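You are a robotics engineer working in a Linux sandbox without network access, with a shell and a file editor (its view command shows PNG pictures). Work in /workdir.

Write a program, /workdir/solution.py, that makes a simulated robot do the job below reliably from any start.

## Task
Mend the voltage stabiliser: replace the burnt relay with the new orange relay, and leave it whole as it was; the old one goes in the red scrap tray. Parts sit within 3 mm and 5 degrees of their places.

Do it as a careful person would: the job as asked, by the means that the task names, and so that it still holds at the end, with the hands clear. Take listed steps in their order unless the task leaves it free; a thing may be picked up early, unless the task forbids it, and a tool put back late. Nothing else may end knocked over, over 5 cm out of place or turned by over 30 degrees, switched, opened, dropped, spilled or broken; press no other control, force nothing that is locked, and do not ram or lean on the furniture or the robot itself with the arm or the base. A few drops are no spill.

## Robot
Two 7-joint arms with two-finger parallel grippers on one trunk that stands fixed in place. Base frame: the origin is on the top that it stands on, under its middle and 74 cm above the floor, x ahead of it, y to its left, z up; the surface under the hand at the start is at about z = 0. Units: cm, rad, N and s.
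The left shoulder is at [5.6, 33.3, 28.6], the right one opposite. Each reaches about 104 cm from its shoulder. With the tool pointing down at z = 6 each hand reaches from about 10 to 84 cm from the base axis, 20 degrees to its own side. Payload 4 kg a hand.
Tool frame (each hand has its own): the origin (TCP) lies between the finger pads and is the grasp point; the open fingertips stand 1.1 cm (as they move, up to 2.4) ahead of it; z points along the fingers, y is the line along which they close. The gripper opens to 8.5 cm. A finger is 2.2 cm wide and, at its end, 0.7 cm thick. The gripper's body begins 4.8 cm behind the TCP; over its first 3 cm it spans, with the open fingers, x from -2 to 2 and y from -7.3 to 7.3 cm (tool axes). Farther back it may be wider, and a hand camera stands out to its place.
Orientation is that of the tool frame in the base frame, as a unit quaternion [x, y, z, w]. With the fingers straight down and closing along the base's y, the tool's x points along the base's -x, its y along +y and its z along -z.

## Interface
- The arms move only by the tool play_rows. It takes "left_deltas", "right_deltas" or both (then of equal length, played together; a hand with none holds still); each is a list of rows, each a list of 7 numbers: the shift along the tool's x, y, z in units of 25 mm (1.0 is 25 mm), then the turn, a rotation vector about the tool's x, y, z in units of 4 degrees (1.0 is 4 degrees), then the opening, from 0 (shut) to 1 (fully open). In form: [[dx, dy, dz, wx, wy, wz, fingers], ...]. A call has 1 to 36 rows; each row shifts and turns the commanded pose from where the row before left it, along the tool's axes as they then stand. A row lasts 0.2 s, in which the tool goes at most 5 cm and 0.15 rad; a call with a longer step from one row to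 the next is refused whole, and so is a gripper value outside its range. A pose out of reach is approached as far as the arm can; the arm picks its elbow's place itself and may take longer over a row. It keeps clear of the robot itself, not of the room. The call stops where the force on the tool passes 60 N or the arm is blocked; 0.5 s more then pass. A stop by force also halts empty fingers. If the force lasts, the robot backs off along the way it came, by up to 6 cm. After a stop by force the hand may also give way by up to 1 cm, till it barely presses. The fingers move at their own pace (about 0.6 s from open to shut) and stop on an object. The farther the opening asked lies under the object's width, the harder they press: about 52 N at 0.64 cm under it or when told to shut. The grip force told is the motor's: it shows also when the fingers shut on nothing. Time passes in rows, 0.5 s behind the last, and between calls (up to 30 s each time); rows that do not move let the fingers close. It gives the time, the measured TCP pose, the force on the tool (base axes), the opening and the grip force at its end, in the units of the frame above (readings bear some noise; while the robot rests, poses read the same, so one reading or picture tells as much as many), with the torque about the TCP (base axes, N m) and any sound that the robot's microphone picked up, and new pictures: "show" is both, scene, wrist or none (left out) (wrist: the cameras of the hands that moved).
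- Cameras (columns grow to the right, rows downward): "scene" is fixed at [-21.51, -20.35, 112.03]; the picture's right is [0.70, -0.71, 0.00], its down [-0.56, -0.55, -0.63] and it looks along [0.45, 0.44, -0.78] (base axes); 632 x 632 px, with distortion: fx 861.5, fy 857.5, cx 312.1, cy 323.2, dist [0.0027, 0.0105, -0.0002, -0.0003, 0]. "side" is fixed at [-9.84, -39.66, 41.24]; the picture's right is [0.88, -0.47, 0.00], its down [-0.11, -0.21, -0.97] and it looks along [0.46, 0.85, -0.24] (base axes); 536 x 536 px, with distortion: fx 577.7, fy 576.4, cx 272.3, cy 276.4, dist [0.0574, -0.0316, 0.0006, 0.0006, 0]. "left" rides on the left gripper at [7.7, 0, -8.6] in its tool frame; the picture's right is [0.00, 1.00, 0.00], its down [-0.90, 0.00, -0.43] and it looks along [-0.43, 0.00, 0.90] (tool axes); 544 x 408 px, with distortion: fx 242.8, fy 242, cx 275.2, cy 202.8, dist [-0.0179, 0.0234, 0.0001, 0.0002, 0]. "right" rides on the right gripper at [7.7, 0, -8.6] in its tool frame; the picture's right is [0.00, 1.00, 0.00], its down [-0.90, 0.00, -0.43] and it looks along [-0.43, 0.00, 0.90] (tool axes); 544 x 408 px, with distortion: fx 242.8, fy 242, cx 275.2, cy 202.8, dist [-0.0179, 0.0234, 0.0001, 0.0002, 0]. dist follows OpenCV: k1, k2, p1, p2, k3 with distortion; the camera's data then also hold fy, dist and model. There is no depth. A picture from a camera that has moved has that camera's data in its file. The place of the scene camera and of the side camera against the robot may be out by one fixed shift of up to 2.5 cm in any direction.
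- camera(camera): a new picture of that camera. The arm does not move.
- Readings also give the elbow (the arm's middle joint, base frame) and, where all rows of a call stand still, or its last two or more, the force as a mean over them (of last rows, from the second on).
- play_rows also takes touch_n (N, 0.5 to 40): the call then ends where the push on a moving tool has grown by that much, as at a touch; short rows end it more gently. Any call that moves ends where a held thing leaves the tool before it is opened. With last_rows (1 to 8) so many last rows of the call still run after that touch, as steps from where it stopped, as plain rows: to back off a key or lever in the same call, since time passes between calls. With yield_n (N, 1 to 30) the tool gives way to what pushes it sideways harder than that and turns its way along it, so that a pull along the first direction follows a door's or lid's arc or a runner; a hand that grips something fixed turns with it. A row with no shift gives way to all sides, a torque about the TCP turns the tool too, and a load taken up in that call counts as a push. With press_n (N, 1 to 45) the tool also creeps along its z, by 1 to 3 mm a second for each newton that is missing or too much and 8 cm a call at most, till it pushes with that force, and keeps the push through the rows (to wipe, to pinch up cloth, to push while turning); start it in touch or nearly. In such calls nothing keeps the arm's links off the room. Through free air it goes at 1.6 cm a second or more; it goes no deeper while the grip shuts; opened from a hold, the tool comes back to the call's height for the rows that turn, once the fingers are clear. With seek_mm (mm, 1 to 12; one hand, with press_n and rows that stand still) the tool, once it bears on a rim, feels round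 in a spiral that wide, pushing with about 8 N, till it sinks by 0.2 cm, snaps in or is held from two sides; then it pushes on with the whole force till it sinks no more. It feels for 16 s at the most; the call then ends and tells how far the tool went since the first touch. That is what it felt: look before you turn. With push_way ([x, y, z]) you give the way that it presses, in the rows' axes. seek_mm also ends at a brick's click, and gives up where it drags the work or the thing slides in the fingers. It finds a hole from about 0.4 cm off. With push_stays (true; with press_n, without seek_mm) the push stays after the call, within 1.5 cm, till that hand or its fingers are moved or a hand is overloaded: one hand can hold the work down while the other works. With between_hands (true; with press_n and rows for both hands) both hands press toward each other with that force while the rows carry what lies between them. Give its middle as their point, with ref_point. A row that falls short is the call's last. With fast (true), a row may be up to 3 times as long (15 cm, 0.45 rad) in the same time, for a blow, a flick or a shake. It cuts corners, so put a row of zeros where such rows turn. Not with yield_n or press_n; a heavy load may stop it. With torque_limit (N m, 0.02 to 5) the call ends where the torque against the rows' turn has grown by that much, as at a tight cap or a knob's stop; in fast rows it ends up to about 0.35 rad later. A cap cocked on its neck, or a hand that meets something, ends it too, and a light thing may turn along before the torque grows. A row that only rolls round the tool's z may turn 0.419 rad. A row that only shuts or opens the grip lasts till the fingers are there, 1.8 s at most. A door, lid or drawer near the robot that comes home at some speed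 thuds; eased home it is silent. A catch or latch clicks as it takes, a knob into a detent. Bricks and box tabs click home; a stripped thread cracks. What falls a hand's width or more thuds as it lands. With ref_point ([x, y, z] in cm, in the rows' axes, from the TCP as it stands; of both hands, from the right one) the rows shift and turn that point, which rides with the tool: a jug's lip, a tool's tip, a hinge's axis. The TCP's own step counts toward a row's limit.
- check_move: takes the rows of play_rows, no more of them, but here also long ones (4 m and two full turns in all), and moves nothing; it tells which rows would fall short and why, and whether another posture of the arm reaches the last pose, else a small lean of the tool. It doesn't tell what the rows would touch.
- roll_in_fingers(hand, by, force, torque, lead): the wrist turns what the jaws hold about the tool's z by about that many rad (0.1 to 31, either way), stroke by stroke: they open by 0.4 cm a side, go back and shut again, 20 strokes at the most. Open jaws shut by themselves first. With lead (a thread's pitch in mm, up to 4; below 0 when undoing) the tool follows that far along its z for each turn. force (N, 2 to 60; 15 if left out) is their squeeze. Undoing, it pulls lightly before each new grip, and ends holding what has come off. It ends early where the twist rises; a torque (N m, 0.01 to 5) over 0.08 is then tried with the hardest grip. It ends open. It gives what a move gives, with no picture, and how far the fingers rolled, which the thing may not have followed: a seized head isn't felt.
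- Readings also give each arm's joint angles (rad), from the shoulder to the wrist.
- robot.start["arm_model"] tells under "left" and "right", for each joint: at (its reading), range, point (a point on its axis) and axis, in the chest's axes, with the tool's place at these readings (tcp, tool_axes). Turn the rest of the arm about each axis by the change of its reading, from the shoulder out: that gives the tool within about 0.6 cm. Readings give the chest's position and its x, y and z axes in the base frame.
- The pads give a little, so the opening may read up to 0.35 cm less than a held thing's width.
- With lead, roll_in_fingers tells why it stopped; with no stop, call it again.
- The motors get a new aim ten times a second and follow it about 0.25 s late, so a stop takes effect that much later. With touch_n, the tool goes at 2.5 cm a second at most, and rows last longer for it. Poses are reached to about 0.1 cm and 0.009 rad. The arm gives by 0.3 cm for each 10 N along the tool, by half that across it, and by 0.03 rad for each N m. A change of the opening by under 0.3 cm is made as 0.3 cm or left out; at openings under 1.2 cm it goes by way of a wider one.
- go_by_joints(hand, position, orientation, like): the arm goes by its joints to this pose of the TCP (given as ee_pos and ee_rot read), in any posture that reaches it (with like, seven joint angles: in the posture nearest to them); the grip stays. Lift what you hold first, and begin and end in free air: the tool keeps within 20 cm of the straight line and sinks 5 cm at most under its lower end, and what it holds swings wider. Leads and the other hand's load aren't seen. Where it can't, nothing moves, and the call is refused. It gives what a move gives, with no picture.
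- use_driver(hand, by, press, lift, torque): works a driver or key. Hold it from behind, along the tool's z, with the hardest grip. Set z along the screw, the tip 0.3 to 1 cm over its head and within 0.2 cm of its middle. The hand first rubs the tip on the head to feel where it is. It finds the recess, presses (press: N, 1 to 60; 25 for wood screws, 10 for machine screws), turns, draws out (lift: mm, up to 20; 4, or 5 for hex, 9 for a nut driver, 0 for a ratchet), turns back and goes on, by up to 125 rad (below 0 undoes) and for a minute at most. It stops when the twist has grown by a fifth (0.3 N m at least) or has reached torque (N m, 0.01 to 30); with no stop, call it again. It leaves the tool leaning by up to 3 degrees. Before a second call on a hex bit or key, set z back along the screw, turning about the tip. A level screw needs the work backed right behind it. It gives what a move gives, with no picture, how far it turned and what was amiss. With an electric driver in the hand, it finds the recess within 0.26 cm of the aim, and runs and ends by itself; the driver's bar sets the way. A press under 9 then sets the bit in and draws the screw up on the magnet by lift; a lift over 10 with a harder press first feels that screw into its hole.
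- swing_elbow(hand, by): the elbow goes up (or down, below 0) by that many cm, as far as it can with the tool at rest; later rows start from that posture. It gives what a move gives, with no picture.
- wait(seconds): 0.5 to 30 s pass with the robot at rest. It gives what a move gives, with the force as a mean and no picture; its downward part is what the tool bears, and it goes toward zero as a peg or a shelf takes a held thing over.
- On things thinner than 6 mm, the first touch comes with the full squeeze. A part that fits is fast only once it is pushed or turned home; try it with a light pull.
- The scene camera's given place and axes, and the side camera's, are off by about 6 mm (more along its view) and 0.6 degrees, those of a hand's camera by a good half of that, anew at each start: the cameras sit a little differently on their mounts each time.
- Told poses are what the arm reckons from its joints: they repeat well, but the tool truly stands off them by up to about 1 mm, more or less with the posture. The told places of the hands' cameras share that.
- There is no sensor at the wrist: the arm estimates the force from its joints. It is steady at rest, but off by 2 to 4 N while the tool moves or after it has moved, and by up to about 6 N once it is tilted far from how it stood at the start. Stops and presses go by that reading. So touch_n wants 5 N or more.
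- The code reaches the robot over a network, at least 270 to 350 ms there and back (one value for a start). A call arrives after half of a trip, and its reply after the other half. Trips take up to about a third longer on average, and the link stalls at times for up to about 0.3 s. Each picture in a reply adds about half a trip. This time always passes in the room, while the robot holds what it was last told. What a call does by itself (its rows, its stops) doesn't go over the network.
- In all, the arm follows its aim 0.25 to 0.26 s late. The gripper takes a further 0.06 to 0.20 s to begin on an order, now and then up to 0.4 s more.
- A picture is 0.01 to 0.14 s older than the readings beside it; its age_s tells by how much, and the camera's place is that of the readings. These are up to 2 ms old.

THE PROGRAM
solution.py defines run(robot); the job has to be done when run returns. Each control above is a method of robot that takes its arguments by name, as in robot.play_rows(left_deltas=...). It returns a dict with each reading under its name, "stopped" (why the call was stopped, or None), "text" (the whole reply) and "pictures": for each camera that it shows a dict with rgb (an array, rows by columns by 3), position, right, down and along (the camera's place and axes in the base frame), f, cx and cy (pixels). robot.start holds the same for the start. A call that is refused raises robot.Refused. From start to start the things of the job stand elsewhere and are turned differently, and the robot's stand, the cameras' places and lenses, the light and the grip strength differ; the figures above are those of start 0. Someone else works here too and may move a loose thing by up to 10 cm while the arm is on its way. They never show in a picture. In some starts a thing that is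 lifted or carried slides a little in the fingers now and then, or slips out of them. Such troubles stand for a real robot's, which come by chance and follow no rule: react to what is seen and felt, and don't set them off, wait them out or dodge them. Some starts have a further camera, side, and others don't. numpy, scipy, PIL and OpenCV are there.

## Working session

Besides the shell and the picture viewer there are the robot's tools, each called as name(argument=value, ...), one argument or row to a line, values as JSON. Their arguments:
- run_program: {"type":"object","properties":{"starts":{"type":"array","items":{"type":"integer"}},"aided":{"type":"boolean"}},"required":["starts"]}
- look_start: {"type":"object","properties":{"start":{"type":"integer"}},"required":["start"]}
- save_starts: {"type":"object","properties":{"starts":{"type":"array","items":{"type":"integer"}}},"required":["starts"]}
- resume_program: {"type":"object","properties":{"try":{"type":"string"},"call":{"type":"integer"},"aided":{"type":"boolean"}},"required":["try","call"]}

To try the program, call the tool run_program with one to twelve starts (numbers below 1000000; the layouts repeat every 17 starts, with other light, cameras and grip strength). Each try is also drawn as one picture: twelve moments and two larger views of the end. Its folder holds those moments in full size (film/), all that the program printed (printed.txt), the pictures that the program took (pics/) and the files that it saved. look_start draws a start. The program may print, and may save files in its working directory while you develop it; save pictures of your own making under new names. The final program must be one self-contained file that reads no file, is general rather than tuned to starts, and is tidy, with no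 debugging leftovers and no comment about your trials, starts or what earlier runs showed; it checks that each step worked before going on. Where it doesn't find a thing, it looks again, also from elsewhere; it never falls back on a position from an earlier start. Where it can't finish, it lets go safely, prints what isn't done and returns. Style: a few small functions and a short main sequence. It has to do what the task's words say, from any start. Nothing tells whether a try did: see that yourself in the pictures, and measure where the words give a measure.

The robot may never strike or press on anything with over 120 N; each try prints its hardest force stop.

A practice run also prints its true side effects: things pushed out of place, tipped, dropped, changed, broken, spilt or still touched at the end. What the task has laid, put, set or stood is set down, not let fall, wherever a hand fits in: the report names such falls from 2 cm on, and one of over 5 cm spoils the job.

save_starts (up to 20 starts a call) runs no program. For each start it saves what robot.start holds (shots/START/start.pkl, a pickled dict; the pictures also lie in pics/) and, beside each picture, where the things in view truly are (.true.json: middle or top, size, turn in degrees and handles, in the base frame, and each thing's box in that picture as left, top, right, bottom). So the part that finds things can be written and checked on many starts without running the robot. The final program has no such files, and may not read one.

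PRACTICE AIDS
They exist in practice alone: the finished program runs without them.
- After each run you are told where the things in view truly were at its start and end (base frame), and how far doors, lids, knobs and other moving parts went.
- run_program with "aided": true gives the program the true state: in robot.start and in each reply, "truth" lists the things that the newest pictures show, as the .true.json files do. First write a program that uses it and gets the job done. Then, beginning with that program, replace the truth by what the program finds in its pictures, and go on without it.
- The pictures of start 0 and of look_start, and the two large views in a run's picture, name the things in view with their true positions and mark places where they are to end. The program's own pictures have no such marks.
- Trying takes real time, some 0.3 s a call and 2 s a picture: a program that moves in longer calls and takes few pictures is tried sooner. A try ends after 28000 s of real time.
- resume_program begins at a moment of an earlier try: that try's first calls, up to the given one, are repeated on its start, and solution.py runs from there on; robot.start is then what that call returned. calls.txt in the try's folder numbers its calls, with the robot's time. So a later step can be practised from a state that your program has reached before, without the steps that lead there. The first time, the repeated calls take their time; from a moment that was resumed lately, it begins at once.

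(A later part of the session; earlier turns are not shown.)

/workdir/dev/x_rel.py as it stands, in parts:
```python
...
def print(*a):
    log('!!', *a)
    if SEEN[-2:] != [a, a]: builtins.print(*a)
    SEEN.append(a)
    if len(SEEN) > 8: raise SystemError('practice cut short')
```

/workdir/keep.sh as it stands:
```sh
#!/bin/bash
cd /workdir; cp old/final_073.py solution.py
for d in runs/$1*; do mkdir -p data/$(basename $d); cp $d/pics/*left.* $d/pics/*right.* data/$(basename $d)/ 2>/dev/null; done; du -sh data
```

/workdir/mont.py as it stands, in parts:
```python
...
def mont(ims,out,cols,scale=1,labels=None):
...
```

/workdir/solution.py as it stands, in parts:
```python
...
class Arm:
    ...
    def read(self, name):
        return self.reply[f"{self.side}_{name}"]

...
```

run_program(
  starts=[601,602,603,604,605,606,607,608,609,610,611,612],
)

```text
start 601: the program ran to its end; ended at 348 s after 139 calls; force stops 0; side effects: none; picture: runs/073_start601/film.png
truly, at the start (base frame, cm): voltage stabiliser middle [20.0, 14.4, 3.9], turned -92.0 degrees; orange relay middle [20.1, 19.4, 9.1], turned 88.0 degrees; orange relay middle [19.8, 9.4, 9.1], turned 88.0 degrees; orange relay middle [33.2, 1.0, 1.2], turned -55.0 degrees; clear cover middle [20.0, 14.4, 10.8], turned -92.0 degrees; burnt relay middle [20.0, 14.4, 9.1], turned 88.0 degrees; red scrap tray top [23.3, 35.0, 0.4], turned 90.0 degrees; leaflet middle [49.4, 11.2, 13.3], turned -96.0 degrees; orange pack cover middle [41.3, -20.5, 6.6], turned -90.0 degrees; relay block middle [21.8, -1.0, 0.8], turned -90.0 degrees; cell holder middle [31.3, -20.5, 0.9], turned -90.0 degrees; yellow banana plug middle [35.7, 53.2, 0.6], turned 90.0 degrees; cell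 holder middle [21.8, -20.5, 0.9], turned -90.0 degrees; yellow banana plug middle [35.7, 58.4, 0.6], turned 90.0 degrees; black banana plug middle [35.7, 65.2, 0.6], turned 90.0 degrees; yellow banana lead middle [23.4, 55.8, 0.3]
truly, at the end (base frame, cm): voltage stabiliser middle [20.0, 14.4, 3.9], turned -92.0 degrees; orange relay middle [20.1, 19.4, 9.1], turned 88.0 degrees; orange relay middle [19.8, 9.4, 9.1], turned 88.0 degrees; orange relay middle [20.0, 14.4, 9.1], turned 88.0 degrees; clear cover middle [20.0, 14.4, 10.8], turned -92.0 degrees; burnt relay middle [23.3, 35.1, 2.6], turned -150.0 degrees; red scrap tray top [23.3, 35.0, 0.4], turned 90.0 degrees; relay block middle [21.8, -1.0, 0.8], turned -90.0 degrees; red scrap tray middle [23.3, 35.0, 1.5], turned -90.0 degrees; teal cell middle [26.6, -50.8, 3.8], turned -60.0 degrees; leaflet middle [49.4, 11.2, 13.3], turned -96.0 degrees; blue spacer middle [32.3, -37.5, 1.5], turned 90.0 degrees; teal cell middle [22.0, -50.8, 3.8], turned 160.0 degrees; teal cell middle [26.6, -55.0, 3.8], turned 80.0 degrees; fuse block middle [34.8, -43.7, 0.7], turned -90.0 degrees; black thumb nut middle [38.3, -38.0, 0.8], turned 90.0 degrees
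The stabiliser is mended.

start 602: the program ran to its end; ended at 362 s after 149 calls; force stops 0; side effects: none; picture: runs/073_start602/film.png
truly, at the start (base frame, cm): voltage stabiliser middle [14.7, 15.6, 3.9], turned -79.0 degrees; orange relay middle [13.7, 20.5, 9.1], turned 101.0 degrees; orange relay middle [15.6, 10.7, 9.1], turned 101.0 degrees; orange relay middle [35.4, 28.1, 1.2], turned -99.0 degrees; clear cover middle [14.7, 15.6, 10.8], turned -79.0 degrees; burnt relay middle [14.7, 15.6, 9.1], turned 101.0 degrees; red scrap tray top [23.3, 35.0, 0.4], turned 90.0 degrees; wiring chart middle [60.0, 73.8, 13.3], turned -90.0 degrees; yellow banana plug middle [35.7, 58.4, 0.6], turned 90.0 degrees; leaflet middle [51.6, 19.0, 13.3], turned -86.0 degrees; yellow banana plug middle [35.7, 53.2, 0.6], turned 90.0 degrees; black banana plug middle [35.7, 65.2, 0.6], turned 90.0 degrees; orange pack cover middle [41.3, -20.5, 6.6], turned -90.0 degrees; black banana plug middle [35.7, 70.4, 0.6], turned 90.0 degrees; relay block middle [21.8, -1.0, 0.8], turned -90.0 degrees; yellow banana lead middle [23.5, 55.8, 0.3]
truly, at the end (base frame, cm): voltage stabiliser middle [14.7, 15.6, 3.9], turned -79.0 degrees; orange relay middle [13.7, 20.5, 9.1], turned 101.0 degrees; orange relay middle [15.6, 10.7, 9.1], turned 101.0 degrees; orange relay middle [14.7, 15.6, 9.1], turned 101.0 degrees; clear cover middle [14.7, 15.6, 10.8], turned -79.0 degrees; burnt relay middle [23.0, 35.0, 2.6], turned 150.0 degrees; red scrap tray top [23.3, 35.0, 0.4], turned 90.0 degrees; relay block middle [21.8, -1.0, 0.8], turned -90.0 degrees; teal cell middle [26.6, -50.8, 3.8], turned -60.0 degrees; red scrap tray middle [23.3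, 35.0, 1.5], turned -90.0 degrees; blue spacer middle [32.3, -37.5, 1.5], turned 90.0 degrees; teal cell middle [22.0, -50.8, 3.8], turned 160.0 degrees; teal cell middle [26.6, -55.0, 3.8], turned 80.0 degrees; fuse block middle [34.8, -43.7, 0.7], turned -90.0 degrees; black thumb nut middle [38.3, -38.0, 0.8], turned 90.0 degrees; blue spacer middle [32.3, -32.5, 1.5], turned 90.0 degrees
The stabiliser is mended.

start 603: the program ran to its end; ended at 345 s after 134 calls; force stops 0; side effects: none; picture: runs/073_start603/film.png
truly, at the start (base frame, cm): voltage stabiliser middle [22.1, 35.3, 3.9], turned -96.0 degrees; orange relay middle [22.6, 40.3, 9.1], turned 84.0 degrees; orange relay middle [21.6, 30.3, 9.1], turned 84.0 degrees; orange relay middle [29.9, 21.2, 1.2], turned -10.0 degrees; clear cover middle [22.1, 35.3, 10.8], turned -96.0 degrees; burnt relay middle [22.1, 35.3, 9.1], turned 84.0 degrees; red scrap tray top [23.3, 55.0, 0.4], turned 90.0 degrees; orange pack cover middle [41.3, -0.5, 6.6], turned -90.0 degrees; cell holder middle [31.3, -0.5, 0.9], turned -90.0 degrees; black thumb nut middle [38.3, -12.5, 0.8], turned 90.0 degrees; blue spacer middle [32.3, -12.5, 1.5], turned 90.0 degrees; cell holder middle [21.8, -0.5, 0.9], turned -90.0 degrees; blue spacer middle [32.3, -17.5, 1.5], turned 90.0 degrees; black thumb nut middle [38.3, -18.0, 0.8], turned 90.0 degrees; leaflet middle [58.2, -17.5, 13.3], turned -90.0 degrees; battery pack base middle [23.3, -17.5, 4.4], turned -90.0 degrees
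truly, at the end (base frame, cm): voltage stabiliser middle [22.1, 35.3, 3.9], turned -96.0 degrees; orange relay middle [22.6, 40.3, 9.1], turned 84.0 degrees; orange relay middle [21.6, 30.3, 9.1], turned 84.0 degrees; orange relay middle [22.1, 35.3, 9.1], turned 84.0 degrees; clear cover middle [22.1, 35.3, 10.8], turned -96.0 degrees; burnt relay middle [23.2, 55.1, 2.6], turned -30.0 degrees; red scrap tray top [23.3, 55.0, 0.4], turned 90.0 degrees; relay block middle [21.8, 19.0, 0.8], turned -90.0 degrees; red scrap tray middle [23.3, 55.0, 1.5], turned -90.0 degrees; teal cell middle [26.6, -39.2, 3.8], turned 10.0 degrees; leaflet middle [50.5, 36.0, 13.3], turned -81.0 degrees; teal cell middle [26.6, -35.0, 3.8], turned 80.0 degrees; teal cell middle [26.6, -30.8, 3.8], turned -60.0 degrees; teal cell middle [22.0, -35.0, 3.8], turned 90.0 degrees; green contact board middle [36.0, -35.0, 2.1], turned -90.0 degrees; teal cell middle [22.0, -30.8, 3.8], turned 160.0 degrees
The stabiliser is mended.

start 604: the program ran to its end; ended at 361 s after 140 calls; force stops 0; side effects: none; picture: runs/073_start604/film.png
truly, at the start (base frame, cm): voltage stabiliser middle [27.6, 36.4, 3.9], turned -57.0 degrees; orange relay middle [24.8, 40.5, 9.1], turned 123.0 degrees; orange relay middle [30.3, 32.2, 9.1], turned 123.0 degrees; orange relay middle [29.2, 19.2, 1.2], turned -16.0 degrees; clear cover middle [27.6, 36.4, 10.8], turned -57.0 degrees; burnt relay middle [27.6, 36.4, 9.1], turned 123.0 degrees; red scrap tray top [23.3, 55.0, 0.4], turned 90.0 degrees; orange pack cover middle [41.3, -0.5, 6.6], turned -90.0 degrees; cell holder middle [31.3, -0.5, 0.9], turned -90.0 degrees; leaflet middle [58.2, -17.5, 13.3],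 turned -90.0 degrees; leaflet middle [53.2, 36.0, 13.3], turned -87.0 degrees; black thumb nut middle [38.3, -12.5, 0.8], turned 90.0 degrees; blue spacer middle [32.3, -12.5, 1.5], turned 90.0 degrees; cell holder middle [21.8, -0.5, 0.9], turned -90.0 degrees; relay block middle [21.8, 19.0, 0.8], turned -90.0 degrees; black thumb nut middle [38.3, -18.0, 0.8], turned 90.0 degrees
truly, at the end (base frame, cm): voltage stabiliser middle [27.6, 36.4, 3.9], turned -57.0 degrees; orange relay middle [24.8, 40.5, 9.1], turned 123.0 degrees; orange relay middle [30.3, 32.2, 9.1], turned 123.0 degrees; orange relay middle [27.6, 36.3, 9.1], turned 123.0 degrees; clear cover middle [27.6, 36.4, 10.8], turned -57.0 degrees; burnt relay middle [23.5, 55.2, 2.6], turned 120.0 degrees; red scrap tray top [23.3, 55.0, 0.4], turned 90.0 degrees; leaflet middle [53.2, 36.0, 13.3], turned -87.0 degrees; relay block middle [21.8, 19.0, 0.8], turned -90.0 degrees; teal cell middle [26.6, -39.2, 3.8], turned 10.0 degrees; red scrap tray middle [23.3, 55.0, 1.5], turned -90.0 degrees; teal cell middle [26.6, -35.0, 3.8], turned 80.0 degrees; teal cell middle [26.6, -30.8, 3.8], turned -60.0 degrees; teal cell middle [22.0, -35.0, 3.8], turned 90.0 degrees; green contact board middle [36.0, -35.0, 2.1], turned -90.0 degrees; teal cell middle [22.0, -30.8, 3.8], turned 160.0 degrees
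The stabiliser is mended.

start 605: the program ran to its end; ended at 624 s after 247 calls; force stops 0; side effects: none; picture: runs/073_start605/film.png
truly, at the start (base frame, cm): voltage stabiliser middle [34.9, 22.6, 3.9], turned -94.0 degrees; orange relay middle [35.3, 27.6, 9.1], turned 86.0 degrees; orange relay middle [34.6, 17.7, 9.1], turned 86.0 degrees; orange relay middle [34.2, -0.4, 1.2], turned -86.0 degrees; clear cover middle [34.9, 22.6, 10.8], turned -94.0 degrees; burnt relay middle [34.9, 22.6, 9.1], turned 86.0 degrees; red scrap tray top [28.3, 40.0, 0.4], turned 90.0 degrees; orange pack cover middle [46.3, -15.5, 6.6], turned -90.0 degrees; relay block middle [26.8, 4.0, 0.8], turned -90.0 degrees; cell holder middle [36.3, -15.5, 0.9], turned -90.0 degrees; leaflet middle [57.7, 24.4, 13.3], turned -86.0 degrees; cell holder middle [26.8, -15.5, 0.9], turned -90.0 degrees; red scrap tray middle [28.3, 40.0, 1.5], turned -90.0 degrees; blue spacer middle [37.3, -27.5, 1.5], turned 90.0 degrees; black thumb nut middle [43.3, -27.5, 0.8], turned 90.0 degrees
truly, at the end (base frame, cm): voltage stabiliser middle [34.9, 22.6, 3.9], turned -94.0 degrees; orange relay middle [35.3, 27.6, 9.1], turned 86.0 degrees; orange relay middle [34.6, 17.7, 9.1], turned 86.0 degrees; orange relay middle [34.9, 22.6, 9.1], turned 86.0 degrees; clear cover middle [34.9, 22.6, 10.8], turned -94.0 degrees; burnt relay middle [28.3, 40.2, 2.6], turned 120.0 degrees; red scrap tray top [28.3, 40.0, 0.4], turned 90.0 degrees; leaflet middle [57.7, 24.4, 13.3], turned -86.0 degrees; teal cell middle [31.6, -45.8, 3.8], turned -60.0 degrees; red scrap tray middle [28.3, 40.0, 1.5], turned -90.0 degrees; teal cell middle [27.0, -45.8, 3.8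], turned 160.0 degrees; teal cell middle [31.6, -50.0, 3.8], turned 80.0 degrees; relay block middle [26.8, 4.0, 0.8], turned -90.0 degrees; teal cell middle [27.0, -50.0, 3.8], turned 90.0 degrees; teal cell middle [31.6, -54.2, 3.8], turned 10.0 degrees; blue spacer middle [37.3, -32.5, 1.5], turned 90.0 degrees
Trouble: the new relay has left the fingers.
Trouble: the new relay has left the fingers.
Trouble: the left hand did not get to its place.
Trouble: the cover has left the fingers.
The stabiliser is mended.

start 606: the program ran to its end; ended at 322 s after 134 calls; force stops 0; side effects: none; picture: runs/073_start606/film.png
truly, at the start (base frame, cm): voltage stabiliser middle [20.0, 27.8, 3.9], turned -98.0 degrees; orange relay middle [20.7, 32.7, 9.1], turned 82.0 degrees; orange relay middle [19.2, 22.8, 9.1], turned 82.0 degrees; orange relay middle [32.4, 17.5, 1.2], turned -2.0 degrees; clear cover middle [20.0, 27.8, 10.8], turned -98.0 degrees; burnt relay middle [20.0, 27.8, 9.1], turned 82.0 degrees; red scrap tray top [23.3, 45.0, 0.4], turned 90.0 degrees; orange pack cover middle [41.3, -10.5, 6.6], turned -90.0 degrees; leaflet middle [49.3, 26.4, 13.3], turned -97.0 degrees; yellow banana plug middle [35.7, 63.2, 0.6], turned 90.0 degrees; relay block middle [21.8, 9.0, 0.8], turned -90.0 degrees; red scrap tray middle [23.3, 45.0, 1.5], turned -90.0 degrees; cell holder middle [31.3, -10.5, 0.9], turned -90.0 degrees; yellow banana plug middle [35.7, 68.4, 0.6], turned 90.0 degrees; yellow banana lead middle [23.4, 65.8, 0.3]; cell holder middle [21.8, -10.5, 0.9], turned -90.0 degrees
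truly, at the end (base frame, cm): voltage stabiliser middle [20.0, 27.8, 3.9], turned -98.0 degrees; orange relay middle [20.7, 32.7, 9.1], turned 82.0 degrees; orange relay middle [19.2, 22.8, 9.1], turned 82.0 degrees; orange relay middle [20.0, 27.8, 9.1], turned 82.0 degrees; clear cover middle [20.0, 27.8, 10.8], turned -98.0 degrees; burnt relay middle [23.4, 45.2, 2.6], turned -180.0 degrees; red scrap tray top [23.3, 45.0, 0.4], turned 90.0 degrees; relay block middle [21.8, 9.0, 0.8], turned -90.0 degrees; teal cell middle [26.6, -40.8, 3.8], turned -60.0 degrees; red scrap tray middle [23.3, 45.0, 1.5], turned -90.0 degrees; teal cell middle [26.6, -45.0, 3.8], turned 80.0 degrees; teal cell middle [26.6, -49.2, 3.8], turned 10.0 degrees; teal cell middle [22.0, -40.8, 3.8], turned 160.0 degrees; teal cell middle [22.0, -45.0, 3.8], turned 90.0 degrees; leaflet middle [49.3, 26.4, 13.3], turned -97.0 degrees; green contact board middle [36.0, -45.0, 2.1], turned -90.0 degrees
The stabiliser is mended.

start 607: the program ran to its end; ended at 502 s after 184 calls; force stops 0; side effects: none; picture: runs/073_start607/film.png
truly, at the start (base frame, cm): voltage stabiliser middle [32.6, 36.0, 3.9], turned -65.0 degrees; orange relay middle [30.4, 40.6, 9.1], turned 115.0 degrees; orange relay middle [34.7, 31.5, 9.1], turned 115.0 degrees; orange relay middle [18.7, 26.1, 1.2], turned 119.0 degrees; clear cover middle [32.6, 36.0, 10.8], turned -65.0 degrees; burnt relay middle [32.6, 36.0, 9.1], turned 115.0 degrees; red scrap tray top [28.3, 55.0, 0.4], turned 90.0 degrees; orange pack cover middle [46.3, -0.5, 6.6], turned -90.0 degrees; cell holder middle [36.3, -0.5, 0.9], turned -90.0 degrees; leaflet middle [55.0, 30.2, 13.3],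 turned -93.0 degrees; red scrap tray middle [28.3, 55.0, 1.5], turned -90.0 degrees; black thumb nut middle [43.3, -12.5, 0.8], turned 90.0 degrees; cell holder middle [26.8, -0.5, 0.9], turned -90.0 degrees; blue spacer middle [37.3, -12.5, 1.5], turned 90.0 degrees; relay block middle [26.8, 19.0, 0.8], turned -90.0 degrees; leaflet middle [63.2, -17.5, 13.3], turned -90.0 degrees
truly, at the end (base frame, cm): voltage stabiliser middle [32.5, 36.0, 3.9], turned -65.0 degrees; orange relay middle [30.4, 40.6, 9.1], turned 115.0 degrees; orange relay middle [34.7, 31.5, 9.1], turned 115.0 degrees; orange relay middle [32.5, 36.0, 9.1], turned 115.0 degrees; clear cover middle [32.5, 36.0, 10.8], turned -65.0 degrees; burnt relay middle [28.4, 55.0, 2.6], turned 120.0 degrees; red scrap tray top [28.3, 55.0, 0.4], turned 90.0 degrees; leaflet middle [55.0, 30.2, 13.3], turned -93.0 degrees; teal cell middle [31.6, -39.2, 3.8], turned 10.0 degrees; relay block middle [26.8, 19.0, 0.8], turned -90.0 degrees; teal cell middle [31.6, -35.0, 3.8], turned 80.0 degrees; red scrap tray middle [28.3, 55.0, 1.5], turned -90.0 degrees; teal cell middle [27.0, -35.0, 3.8], turned 90.0 degrees; teal cell middle [31.6, -30.8, 3.8], turned -60.0 degrees; teal cell middle [27.0, -30.8, 3.8], turned 160.0 degrees; cell block middle [29.3, -35.0, 1.2], turned -90.0 degrees
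Trouble: the new relay has moved.
The stabiliser is mended.

start 608: the program ran to its end; ended at 541 s after 193 calls; force stops 0; side effects: none; picture: runs/073_start608/film.png
truly, at the start (base frame, cm): voltage stabiliser middle [28.6, 27.0, 3.9], turned -72.0 degrees; orange relay middle [27.0, 31.8, 9.1], turned 108.0 degrees; orange relay middle [30.1, 22.3, 9.1], turned 108.0 degrees; orange relay middle [0.9, 21.4, 1.2], turned 159.0 degrees; clear cover middle [28.6, 27.0, 10.8], turned -72.0 degrees; burnt relay middle [28.6, 27.0, 9.1], turned 108.0 degrees; red scrap tray top [23.3, 45.0, 0.4], turned 90.0 degrees; orange pack cover middle [41.3, -10.5, 6.6], turned -90.0 degrees; leaflet middle [53.2, 25.1, 13.3], turned -93.0 degrees; yellow banana plug middle [35.7, 63.2, 0.6], turned 90.0 degrees; relay block middle [21.8, 9.0, 0.8], turned -90.0 degrees; red scrap tray middle [23.3, 45.0, 1.5], turned -90.0 degrees; cell holder middle [31.3, -10.5, 0.9], turned -90.0 degrees; yellow banana plug middle [35.7, 68.4, 0.6], turned 90.0 degrees; yellow banana lead middle [23.4, 65.8, 0.3]; cell holder middle [21.8, -10.5, 0.9], turned -90.0 degrees
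truly, at the end (base frame, cm): voltage stabiliser middle [28.6, 27.0, 3.9], turned -72.0 degrees; orange relay middle [27.0, 31.8, 9.1], turned 108.0 degrees; orange relay middle [30.1, 22.3, 9.1], turned 108.0 degrees; orange relay middle [28.6, 27.0, 9.1], turned 108.0 degrees; clear cover middle [28.6, 27.0, 10.8], turned -72.0 degrees; burnt relay middle [23.2, 45.1, 2.6], turned 150.0 degrees; red scrap tray top [23.3, 45.0, 0.4], turned 90.0 degrees; leaflet middle [53.2, 25.1, 13.3], turned -93.0 degrees; teal cell middle [26.6, -40.8, 3.8], turned -60.0 degrees; red scrap tray middle [23.3, 45.0, 1.5], turned -90.0 degrees; teal cell middle [26.6, -45.0, 3.8], turned 80.0 degrees; relay block middle [21.8, 9.0, 0.8], turned -90.0 degrees; teal cell middle [26.6, -49.2, 3.8], turned 10.0 degrees; teal cell middle [22.0, -40.8, 3.8], turned 160.0 degrees; teal cell middle [22.0, -45.0, 3.8], turned 90.0 degrees; green contact board middle [36.0, -45.0, 2.1], turned -90.0 degrees
Trouble: the new relay has moved.
The stabiliser is mended.

start 609: the program ran to its end; ended at 528 s after 202 calls; force stops 0; side effects: none; picture: runs/073_start609/film.png
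truly, at the start (base frame, cm): voltage stabiliser middle [18.6, 20.0, 3.9], turned -92.0 degrees; orange relay middle [18.8, 25.0, 9.1], turned 88.0 degrees; orange relay middle [18.5, 15.0, 9.1], turned 88.0 degrees; orange relay middle [12.5, -1.9, 1.2], turned -81.0 degrees; clear cover middle [18.6, 20.0, 10.8], turned -92.0 degrees; burnt relay middle [18.6, 20.0, 9.1], turned 88.0 degrees; red scrap tray top [37.9, 31.0, 0.4], turned 4.0 degrees; leaflet middle [59.3, 23.3, 13.3], turned -100.0 degrees; orange pack cover middle [46.3, -15.5, 6.6], turned -90.0 degrees; relay block middle [26.8, 4.0, 0.8], turned -90.0 degrees; red scrap tray middle [37.9, 31.0, 1.5], turned -176.0 degrees; cell holder middle [36.3, -15.5, 0.9], turned -90.0 degrees; yellow banana plug middle [40.7, 58.2, 0.6], turned 90.0 degrees; yellow banana plug middle [40.7, 63.4, 0.6], turned 90.0 degrees; cell holder middle [26.8, -15.5, 0.9], turned -90.0 degrees; yellow banana lead middle [28.4, 60.8, 0.3]
truly, at the end (base frame, cm): voltage stabiliser middle [18.6, 20.0, 3.9], turned -92.0 degrees; orange relay middle [18.8, 25.0, 9.1], turned 88.0 degrees; orange relay middle [18.5, 15.0, 9.1], turned 88.0 degrees; orange relay middle [18.6, 20.0, 9.1], turned 88.0 degrees; clear cover middle [18.6, 20.0, 10.8], turned -92.0 degrees; burnt relay middle [37.7, 30.9, 2.6], turned 154.0 degrees; red scrap tray top [37.9, 31.0, 0.4], turned 4.0 degrees; relay block middle [26.9, 4.1, 0.8], turned -89.0 degrees; teal cell middle [31.6, -45.8, 3.8], turned -60.0 degrees; teal cell middle [27.0, -45.8, 3.8], turned 160.0 degrees; teal cell middle [31.6, -50.0, 3.8], turned 80.0 degrees; teal cell middle [27.0, -50.0, 3.8], turned 90.0 degrees; teal cell middle [31.6, -54.2, 3.8],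 turned 10.0 degrees; red scrap tray middle [37.9, 31.0, 1.5], turned -176.0 degrees; blue spacer middle [37.3, -32.5, 1.5], turned 90.0 degrees; cell block middle [29.3, -50.0, 1.2], turned -90.0 degrees
Trouble: the new relay is not where it was.
Trouble: the new relay has left the fingers.
The stabiliser is mended.

start 610: the program ran to its end; ended at 361 s after 149 calls; force stops 0; side effects: none; picture: runs/073_start610/film.png
truly, at the start (base frame, cm): voltage stabiliser middle [22.5, 19.8, 3.9], turned -83.0 degrees; orange relay middle [21.9, 24.7, 9.1], turned 97.0 degrees; orange relay middle [23.1, 14.8, 9.1], turned 97.0 degrees; orange relay middle [10.8, 12.1, 1.2], turned -31.0 degrees; clear cover middle [22.5, 19.8, 10.8], turned -83.0 degrees; burnt relay middle [22.5, 19.8, 9.1], turned 97.0 degrees; red scrap tray top [28.3, 40.0, 0.4], turned 90.0 degrees; leaflet middle [54.5, 14.0, 13.3], turned -93.0 degrees; yellow banana plug middle [40.7, 58.2, 0.6], turned 90.0 degrees; red scrap tray middle [28.3, 40.0, 1.5], turned -90.0 degrees; orange pack cover middle [46.3, -15.5, 6.6], turned -90.0 degrees; yellow banana plug middle [40.7, 63.4, 0.6], turned 90.0 degrees; relay block middle [26.8, 4.0, 0.8], turned -90.0 degrees; yellow banana lead middle [28.4, 60.8, 0.3]; black banana plug middle [40.7, 70.2, 0.6], turned 90.0 degrees; cell holder middle [36.3, -15.5, 0.9], turned -90.0 degrees
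truly, at the end (base frame, cm): voltage stabiliser middle [22.5, 19.8, 3.9], turned -83.0 degrees; orange relay middle [21.9, 24.7, 9.1], turned 97.0 degrees; orange relay middle [23.1, 14.8, 9.1], turned 97.0 degrees; orange relay middle [22.5, 19.8, 9.1], turned 97.0 degrees; clear cover middle [22.5, 19.8, 10.8], turned -83.0 degrees; burnt relay middle [28.5, 40.2, 2.6], turned 120.0 degrees; red scrap tray top [28.3, 40.0, 0.4], turned 90.0 degrees; relay block middle [26.8, 4.0, 0.8], turned -90.0 degrees; teal cell middle [31.6, -45.8, 3.8], turned -60.0 degrees; teal cell middle [27.0, -45.8, 3.8], turned 160.0 degrees; teal cell middle [31.6, -50.0, 3.8], turned 80.0 degrees; teal cell middle [27.0, -50.0, 3.8], turned 90.0 degrees; red scrap tray middle [28.3, 40.0, 1.5], turned -90.0 degrees; teal cell middle [31.6, -54.2, 3.8], turned 10.0 degrees; blue spacer middle [37.3, -32.5, 1.5], turned 90.0 degrees; fuse block middle [39.8, -38.7, 0.7], turned -90.0 degrees
The stabiliser is mended.

start 611: the program ran to its end; ended at 614 s after 240 calls; force stops 0; side effects: none; picture: runs/073_start611/film.png
truly, at the start (base frame, cm): voltage stabiliser middle [28.6, 28.2, 3.9], turned -85.0 degrees; orange relay middle [28.1, 33.2, 9.1], turned 95.0 degrees; orange relay middle [29.0, 23.2, 9.1], turned 95.0 degrees; orange relay middle [40.3, 19.5, 1.2], turned -108.0 degrees; clear cover middle [28.6, 28.2, 10.8], turned -85.0 degrees; burnt relay middle [28.6, 28.2, 9.1], turned 95.0 degrees; red scrap tray top [28.3, 45.0, 0.4], turned 90.0 degrees; orange pack cover middle [46.3, -10.5, 6.6], turned -90.0 degrees; relay block middle [26.8, 9.0, 0.8], turned -90.0 degrees; cell holder middle [36.3, -10.5, 0.9], turned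 -90.0 degrees; cell holder middle [26.8, -10.5, 0.9], turned -90.0 degrees; leaflet middle [54.9, 24.1, 13.3], turned -89.0 degrees; blue spacer middle [37.3, -22.5, 1.5], turned 90.0 degrees; black thumb nut middle [43.3, -22.5, 0.8], turned 90.0 degrees; blue spacer middle [37.3, -27.5, 1.5], turned 90.0 degrees; red scrap tray middle [28.3, 45.0, 1.5], turned -90.0 degrees
truly, at the end (base frame, cm): voltage stabiliser middle [28.6, 28.2, 3.9], turned -85.0 degrees; orange relay middle [28.1, 33.2, 9.1], turned 95.0 degrees; orange relay middle [29.0, 23.2, 9.1], turned 95.0 degrees; orange relay middle [28.6, 28.2, 9.1], turned 95.0 degrees; clear cover middle [28.6, 28.2, 10.8], turned -85.0 degrees; burnt relay middle [28.5, 45.1, 2.6], turned 120.0 degrees; red scrap tray top [28.3, 45.0, 0.4], turned 90.0 degrees; red scrap tray middle [28.3, 45.0, 1.5], turned -90.0 degrees; leaflet middle [54.9, 24.1, 13.3], turned -89.0 degrees; teal cell middle [31.6, -40.8, 3.8], turned -60.0 degrees; teal cell middle [31.6, -45.0, 3.8], turned 80.0 degrees; teal cell middle [27.0, -40.8, 3.8], turned 160.0 degrees; teal cell middle [27.0, -45.0, 3.8], turned 90.0 degrees; relay block middle [26.8, 9.0, 0.8], turned -90.0 degrees; teal cell middle [31.6, -49.2, 3.8], turned 10.0 degrees; cell block middle [29.3, -45.0, 1.2], turned -90.0 degrees
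Trouble: the new relay is not where it was.
Trouble: the new relay is not where it was.
The stabiliser is mended.

start 612: the program ran to its end; ended at 371 s after 151 calls; force stops 0; side effects: none; picture: runs/073_start612/film.png
truly, at the start (base frame, cm): voltage stabiliser middle [24.1, 20.8, 3.9], turned -88.0 degrees; orange relay middle [23.9, 25.8, 9.1], turned 92.0 degrees; orange relay middle [24.3, 15.8, 9.1], turned 92.0 degrees; orange relay middle [39.0, 14.0, 1.2], turned -97.0 degrees; clear cover middle [24.1, 20.8, 10.8], turned -88.0 degrees; burnt relay middle [24.1, 20.8, 9.1], turned 92.0 degrees; red scrap tray top [28.3, 40.0, 0.4], turned 90.0 degrees; orange pack cover middle [46.3, -15.5, 6.6], turned -90.0 degrees; relay block middle [26.8, 4.0, 0.8], turned -90.0 degrees; cell holder middle [36.3, -15.5, 0.9], turned -90.0 degrees; leaflet middle [56.5, 19.3, 13.3], turned -98.0 degrees; yellow banana plug middle [40.7, 58.2, 0.6], turned 90.0 degrees; cell holder middle [26.8, -15.5, 0.9], turned -90.0 degrees; yellow banana plug middle [40.7, 63.4, 0.6], turned 90.0 degrees; red scrap tray middle [28.3, 40.0, 1.5], turned -90.0 degrees; yellow banana lead middle [28.4, 60.8, 0.3]
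truly, at the end (base frame, cm): voltage stabiliser middle [24.1, 20.8, 3.9], turned -88.0 degrees; orange relay middle [23.9, 25.8, 9.1], turned 92.0 degrees; orange relay middle [24.3, 15.8, 9.1], turned 92.0 degrees; orange relay middle [24.1, 20.8, 9.1], turned 93.0 degrees; clear cover middle [24.1, 20.8, 10.8], turned -88.0 degrees; burnt relay middle [28.3, 39.8, 2.6], turned 150.0 degrees; relay block middle [26.8, 4.0, 0.8], turned -90.0 degrees; teal cell middle [31.6, -45.8, 3.8], turned -60.0 degrees; teal cell middle [27.0, -45.8, 3.8], turned 160.0 degrees; red scrap tray middle [28.3, 40.0, 1.5], turned -90.0 degrees; teal cell middle [31.6, -50.0, 3.8], turned 80.0 degrees; teal cell middle [27.0, -50.0, 3.8], turned 90.0 degrees; teal cell middle [31.6, -54.2, 3.8], turned 10.0 degrees; blue spacer middle [37.3, -32.5, 1.5], turned 90.0 degrees; cell block middle [29.3, -50.0, 1.2], turned -90.0 degrees; fuse block middle [39.8, -38.7, 0.7], turned -90.0 degrees
The stabiliser is mended.
```

```bash
cd /workdir; ./keep.sh 073; ls runs/073_start605/film; cat mont.py | head -20; diff solution.py runs/073_start612/solution.py && echo "same file as tried"
```

```text
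777M	data
00_0s.png
01_25s.png
02_56s.png
03_92s.png
04_128s.png
05_174s.png
06_215s.png
07_292s.png
08_349s.png
09_435s.png
10_513s.png
11_624s.png
from PIL import Image, ImageDraw
def mont(ims,out,cols,scale=1,labels=None):
    ims=[Image.open(i) if isinstance(i,str) else (i if isinstance(i,Image.Image) else Image.fromarray(i)) for i in ims]
    w=int(max(i.width for i in ims)*scale);h=int(max(i.height for i in ims)*scale)
    rows=(len(ims)+cols-1)//cols
    M=Image.new('RGB',(w*cols,h*rows))
    for k,i in enumerate(ims):
        j=i.convert('RGB').resize((int(i.width*scale),int(i.height*scale)),Image.LANCZOS)
        if labels: ImageDraw.Draw(j).text((3,3),str(labels[k]),fill=(255,255,0))
        M.paste(j,((k%cols)*w,(k//cols)*h))
    M.save(out)
same file as tried
```

View /workdir/runs/073_start605/film.png

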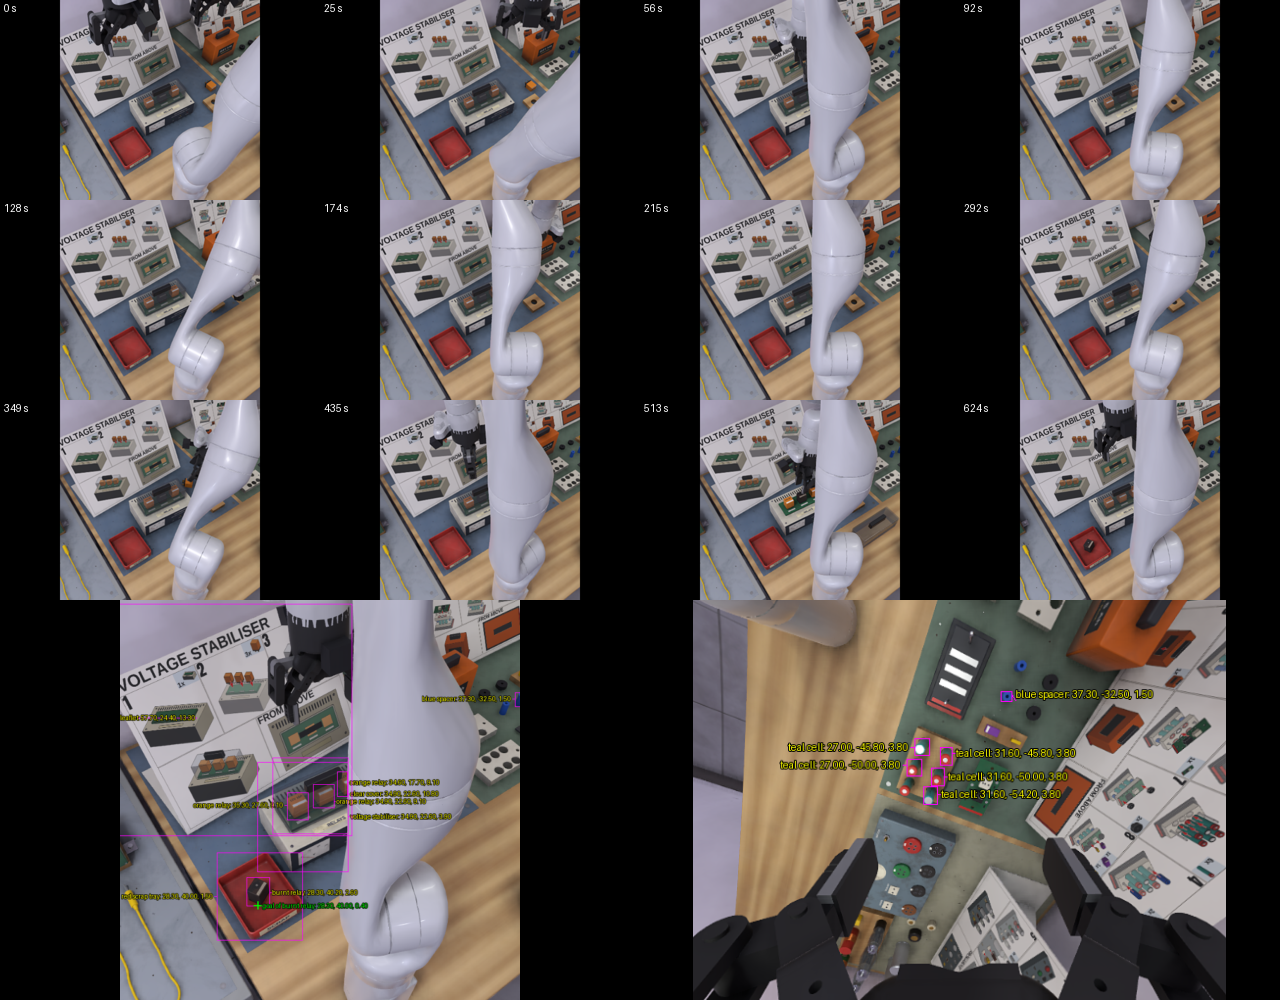

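```bash
cd /workdir; python - <<'E'
import glob
from mont import mont
ds=sorted(glob.glob('runs/073_*'))
mont([sorted(glob.glob(d+'/film/*.png'))[-1] for d in ds],'tmp/m.png',4,0.6,[d[-3:] for d in ds])
E
python - <<'E'
import ast,re
s=open('/workdir/solution.py').read(); t=ast.parse(s)
names=[n.name for n in ast.walk(t) if isinstance(n,(ast.FunctionDef,ast.ClassDef))]+[a.asname or a.name for n in ast.walk(t) if isinstance(n,(ast.Import,ast.ImportFrom)) for a in n.names]+re.findall(r'\b[A-Z][A-Z_]{2,}\b',s)
print('unused:',[n for n in set(names) if len(re.findall(r'\b'+n+r'\b',s))<2])
print('file/truth use:',re.findall(r'open\(|truth|pickle|\.json|imwrite|imread|np\.load',s))
E
grep -n "#" solution.py | grep -v -- "-----" | cut -c1-150
```

```text
unused: ['MORPH_GRADIENT', 'INTER_LINEAR', 'TCP', 'run']
file/truth use: []
112:# Weights on red, green, blue and their spread that are higher on a thing than around it.
145:    rough: np.ndarray  # the outline that it is sought by
146:    fine: np.ndarray  # the outline that it is fitted by
147:    found: float  # the least likeness at which a search has found it
148:    there: float  # the least likeness at which it is still where it was
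149:    close: float  # the same, with the fingers right at it
150:    grid: int  # cm between the places of a search
151:    degrees: int  # between the turns of a search
152:    rests: list  # its poses at rest on the table, upright first and the rare ones from the fourth on
153:    blocks: list  # boxes (centre, size) that enclose it, the widest one first
154:    strength: float = -1.0  # the least strength of its colour
155:    holds: tuple = ()  # blocks to grip it by: (pose, size, how far the fingers may slant to their z, cost)
156:    balls: tuple = ()  # balls (x, y, z, radius) that enclose it
159:# The stabiliser's frame lies on the table: x along the row of relays, y towards their stripes.
165:# The cover's long edges are easily mistaken for those of other things, so its short ones get as many samples.
200:    holds=((shift(), (7.0, 1.4, 2.0), 1.32, 0),  # the handle, then the end walls, long walls and corners
218:# How far a fit tends to shift and turn a thing, by the base's axes, and the camera on its mount.
221:DOUBT = 0.12  # the likeness taken off a fit that does not rest squarely on the table
394:STEEPEST, TALLEST = 8.0, 0.1  # limits to an unknown thing's height, per cm from its edge and per cell of its area
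404:        self.tops = np.zeros(bare.shape)  # of the known things alone
458:HULL = COVER.rough["point"][::2]  # the points that it can rest on
499:    pose = pose @ turn(z=np.pi * (pose[2, 1] < 0))  # rolled the same way as its rests are
510:UNFIT = 250.0  # the cost from which on a tool pose is not used
511:# Balls (x, y, z, radius) in the tool frame around the knuckles, the cameras, the hand and the wrist.
517:# Ways to swing round the arm's foot: the share of its lean that the hand keeps, the widest radius, a cost.
639:        costs += UNFIT * (np.abs(tools[:, 2, 1]) > 0.75)  # one finger above the other
748:        for up in (block[2, :3], np.array(TOP[0])):  # the tips stay above its underside and above its foot
795:# Radius, outward bearing and lean of the hand for looking over the table.
804:        self.heights = LEVELS[-1] * (CELLS[..., 0] > -4)  # ahead of the robot, what is unseen counts as tall
807:        self.loose = {}  # the poses of the things that rest by themselves
808:        self.searches = {}  # for each lost thing, where to look next
809:        self.seats = {COVER: COVER_SEAT, NEW: shift(*SOCKETS.mean(axis=0))}  # in the stabiliser's frame
968:            pose = pose @ turn(z=np.pi)  # its two ends look alike
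```

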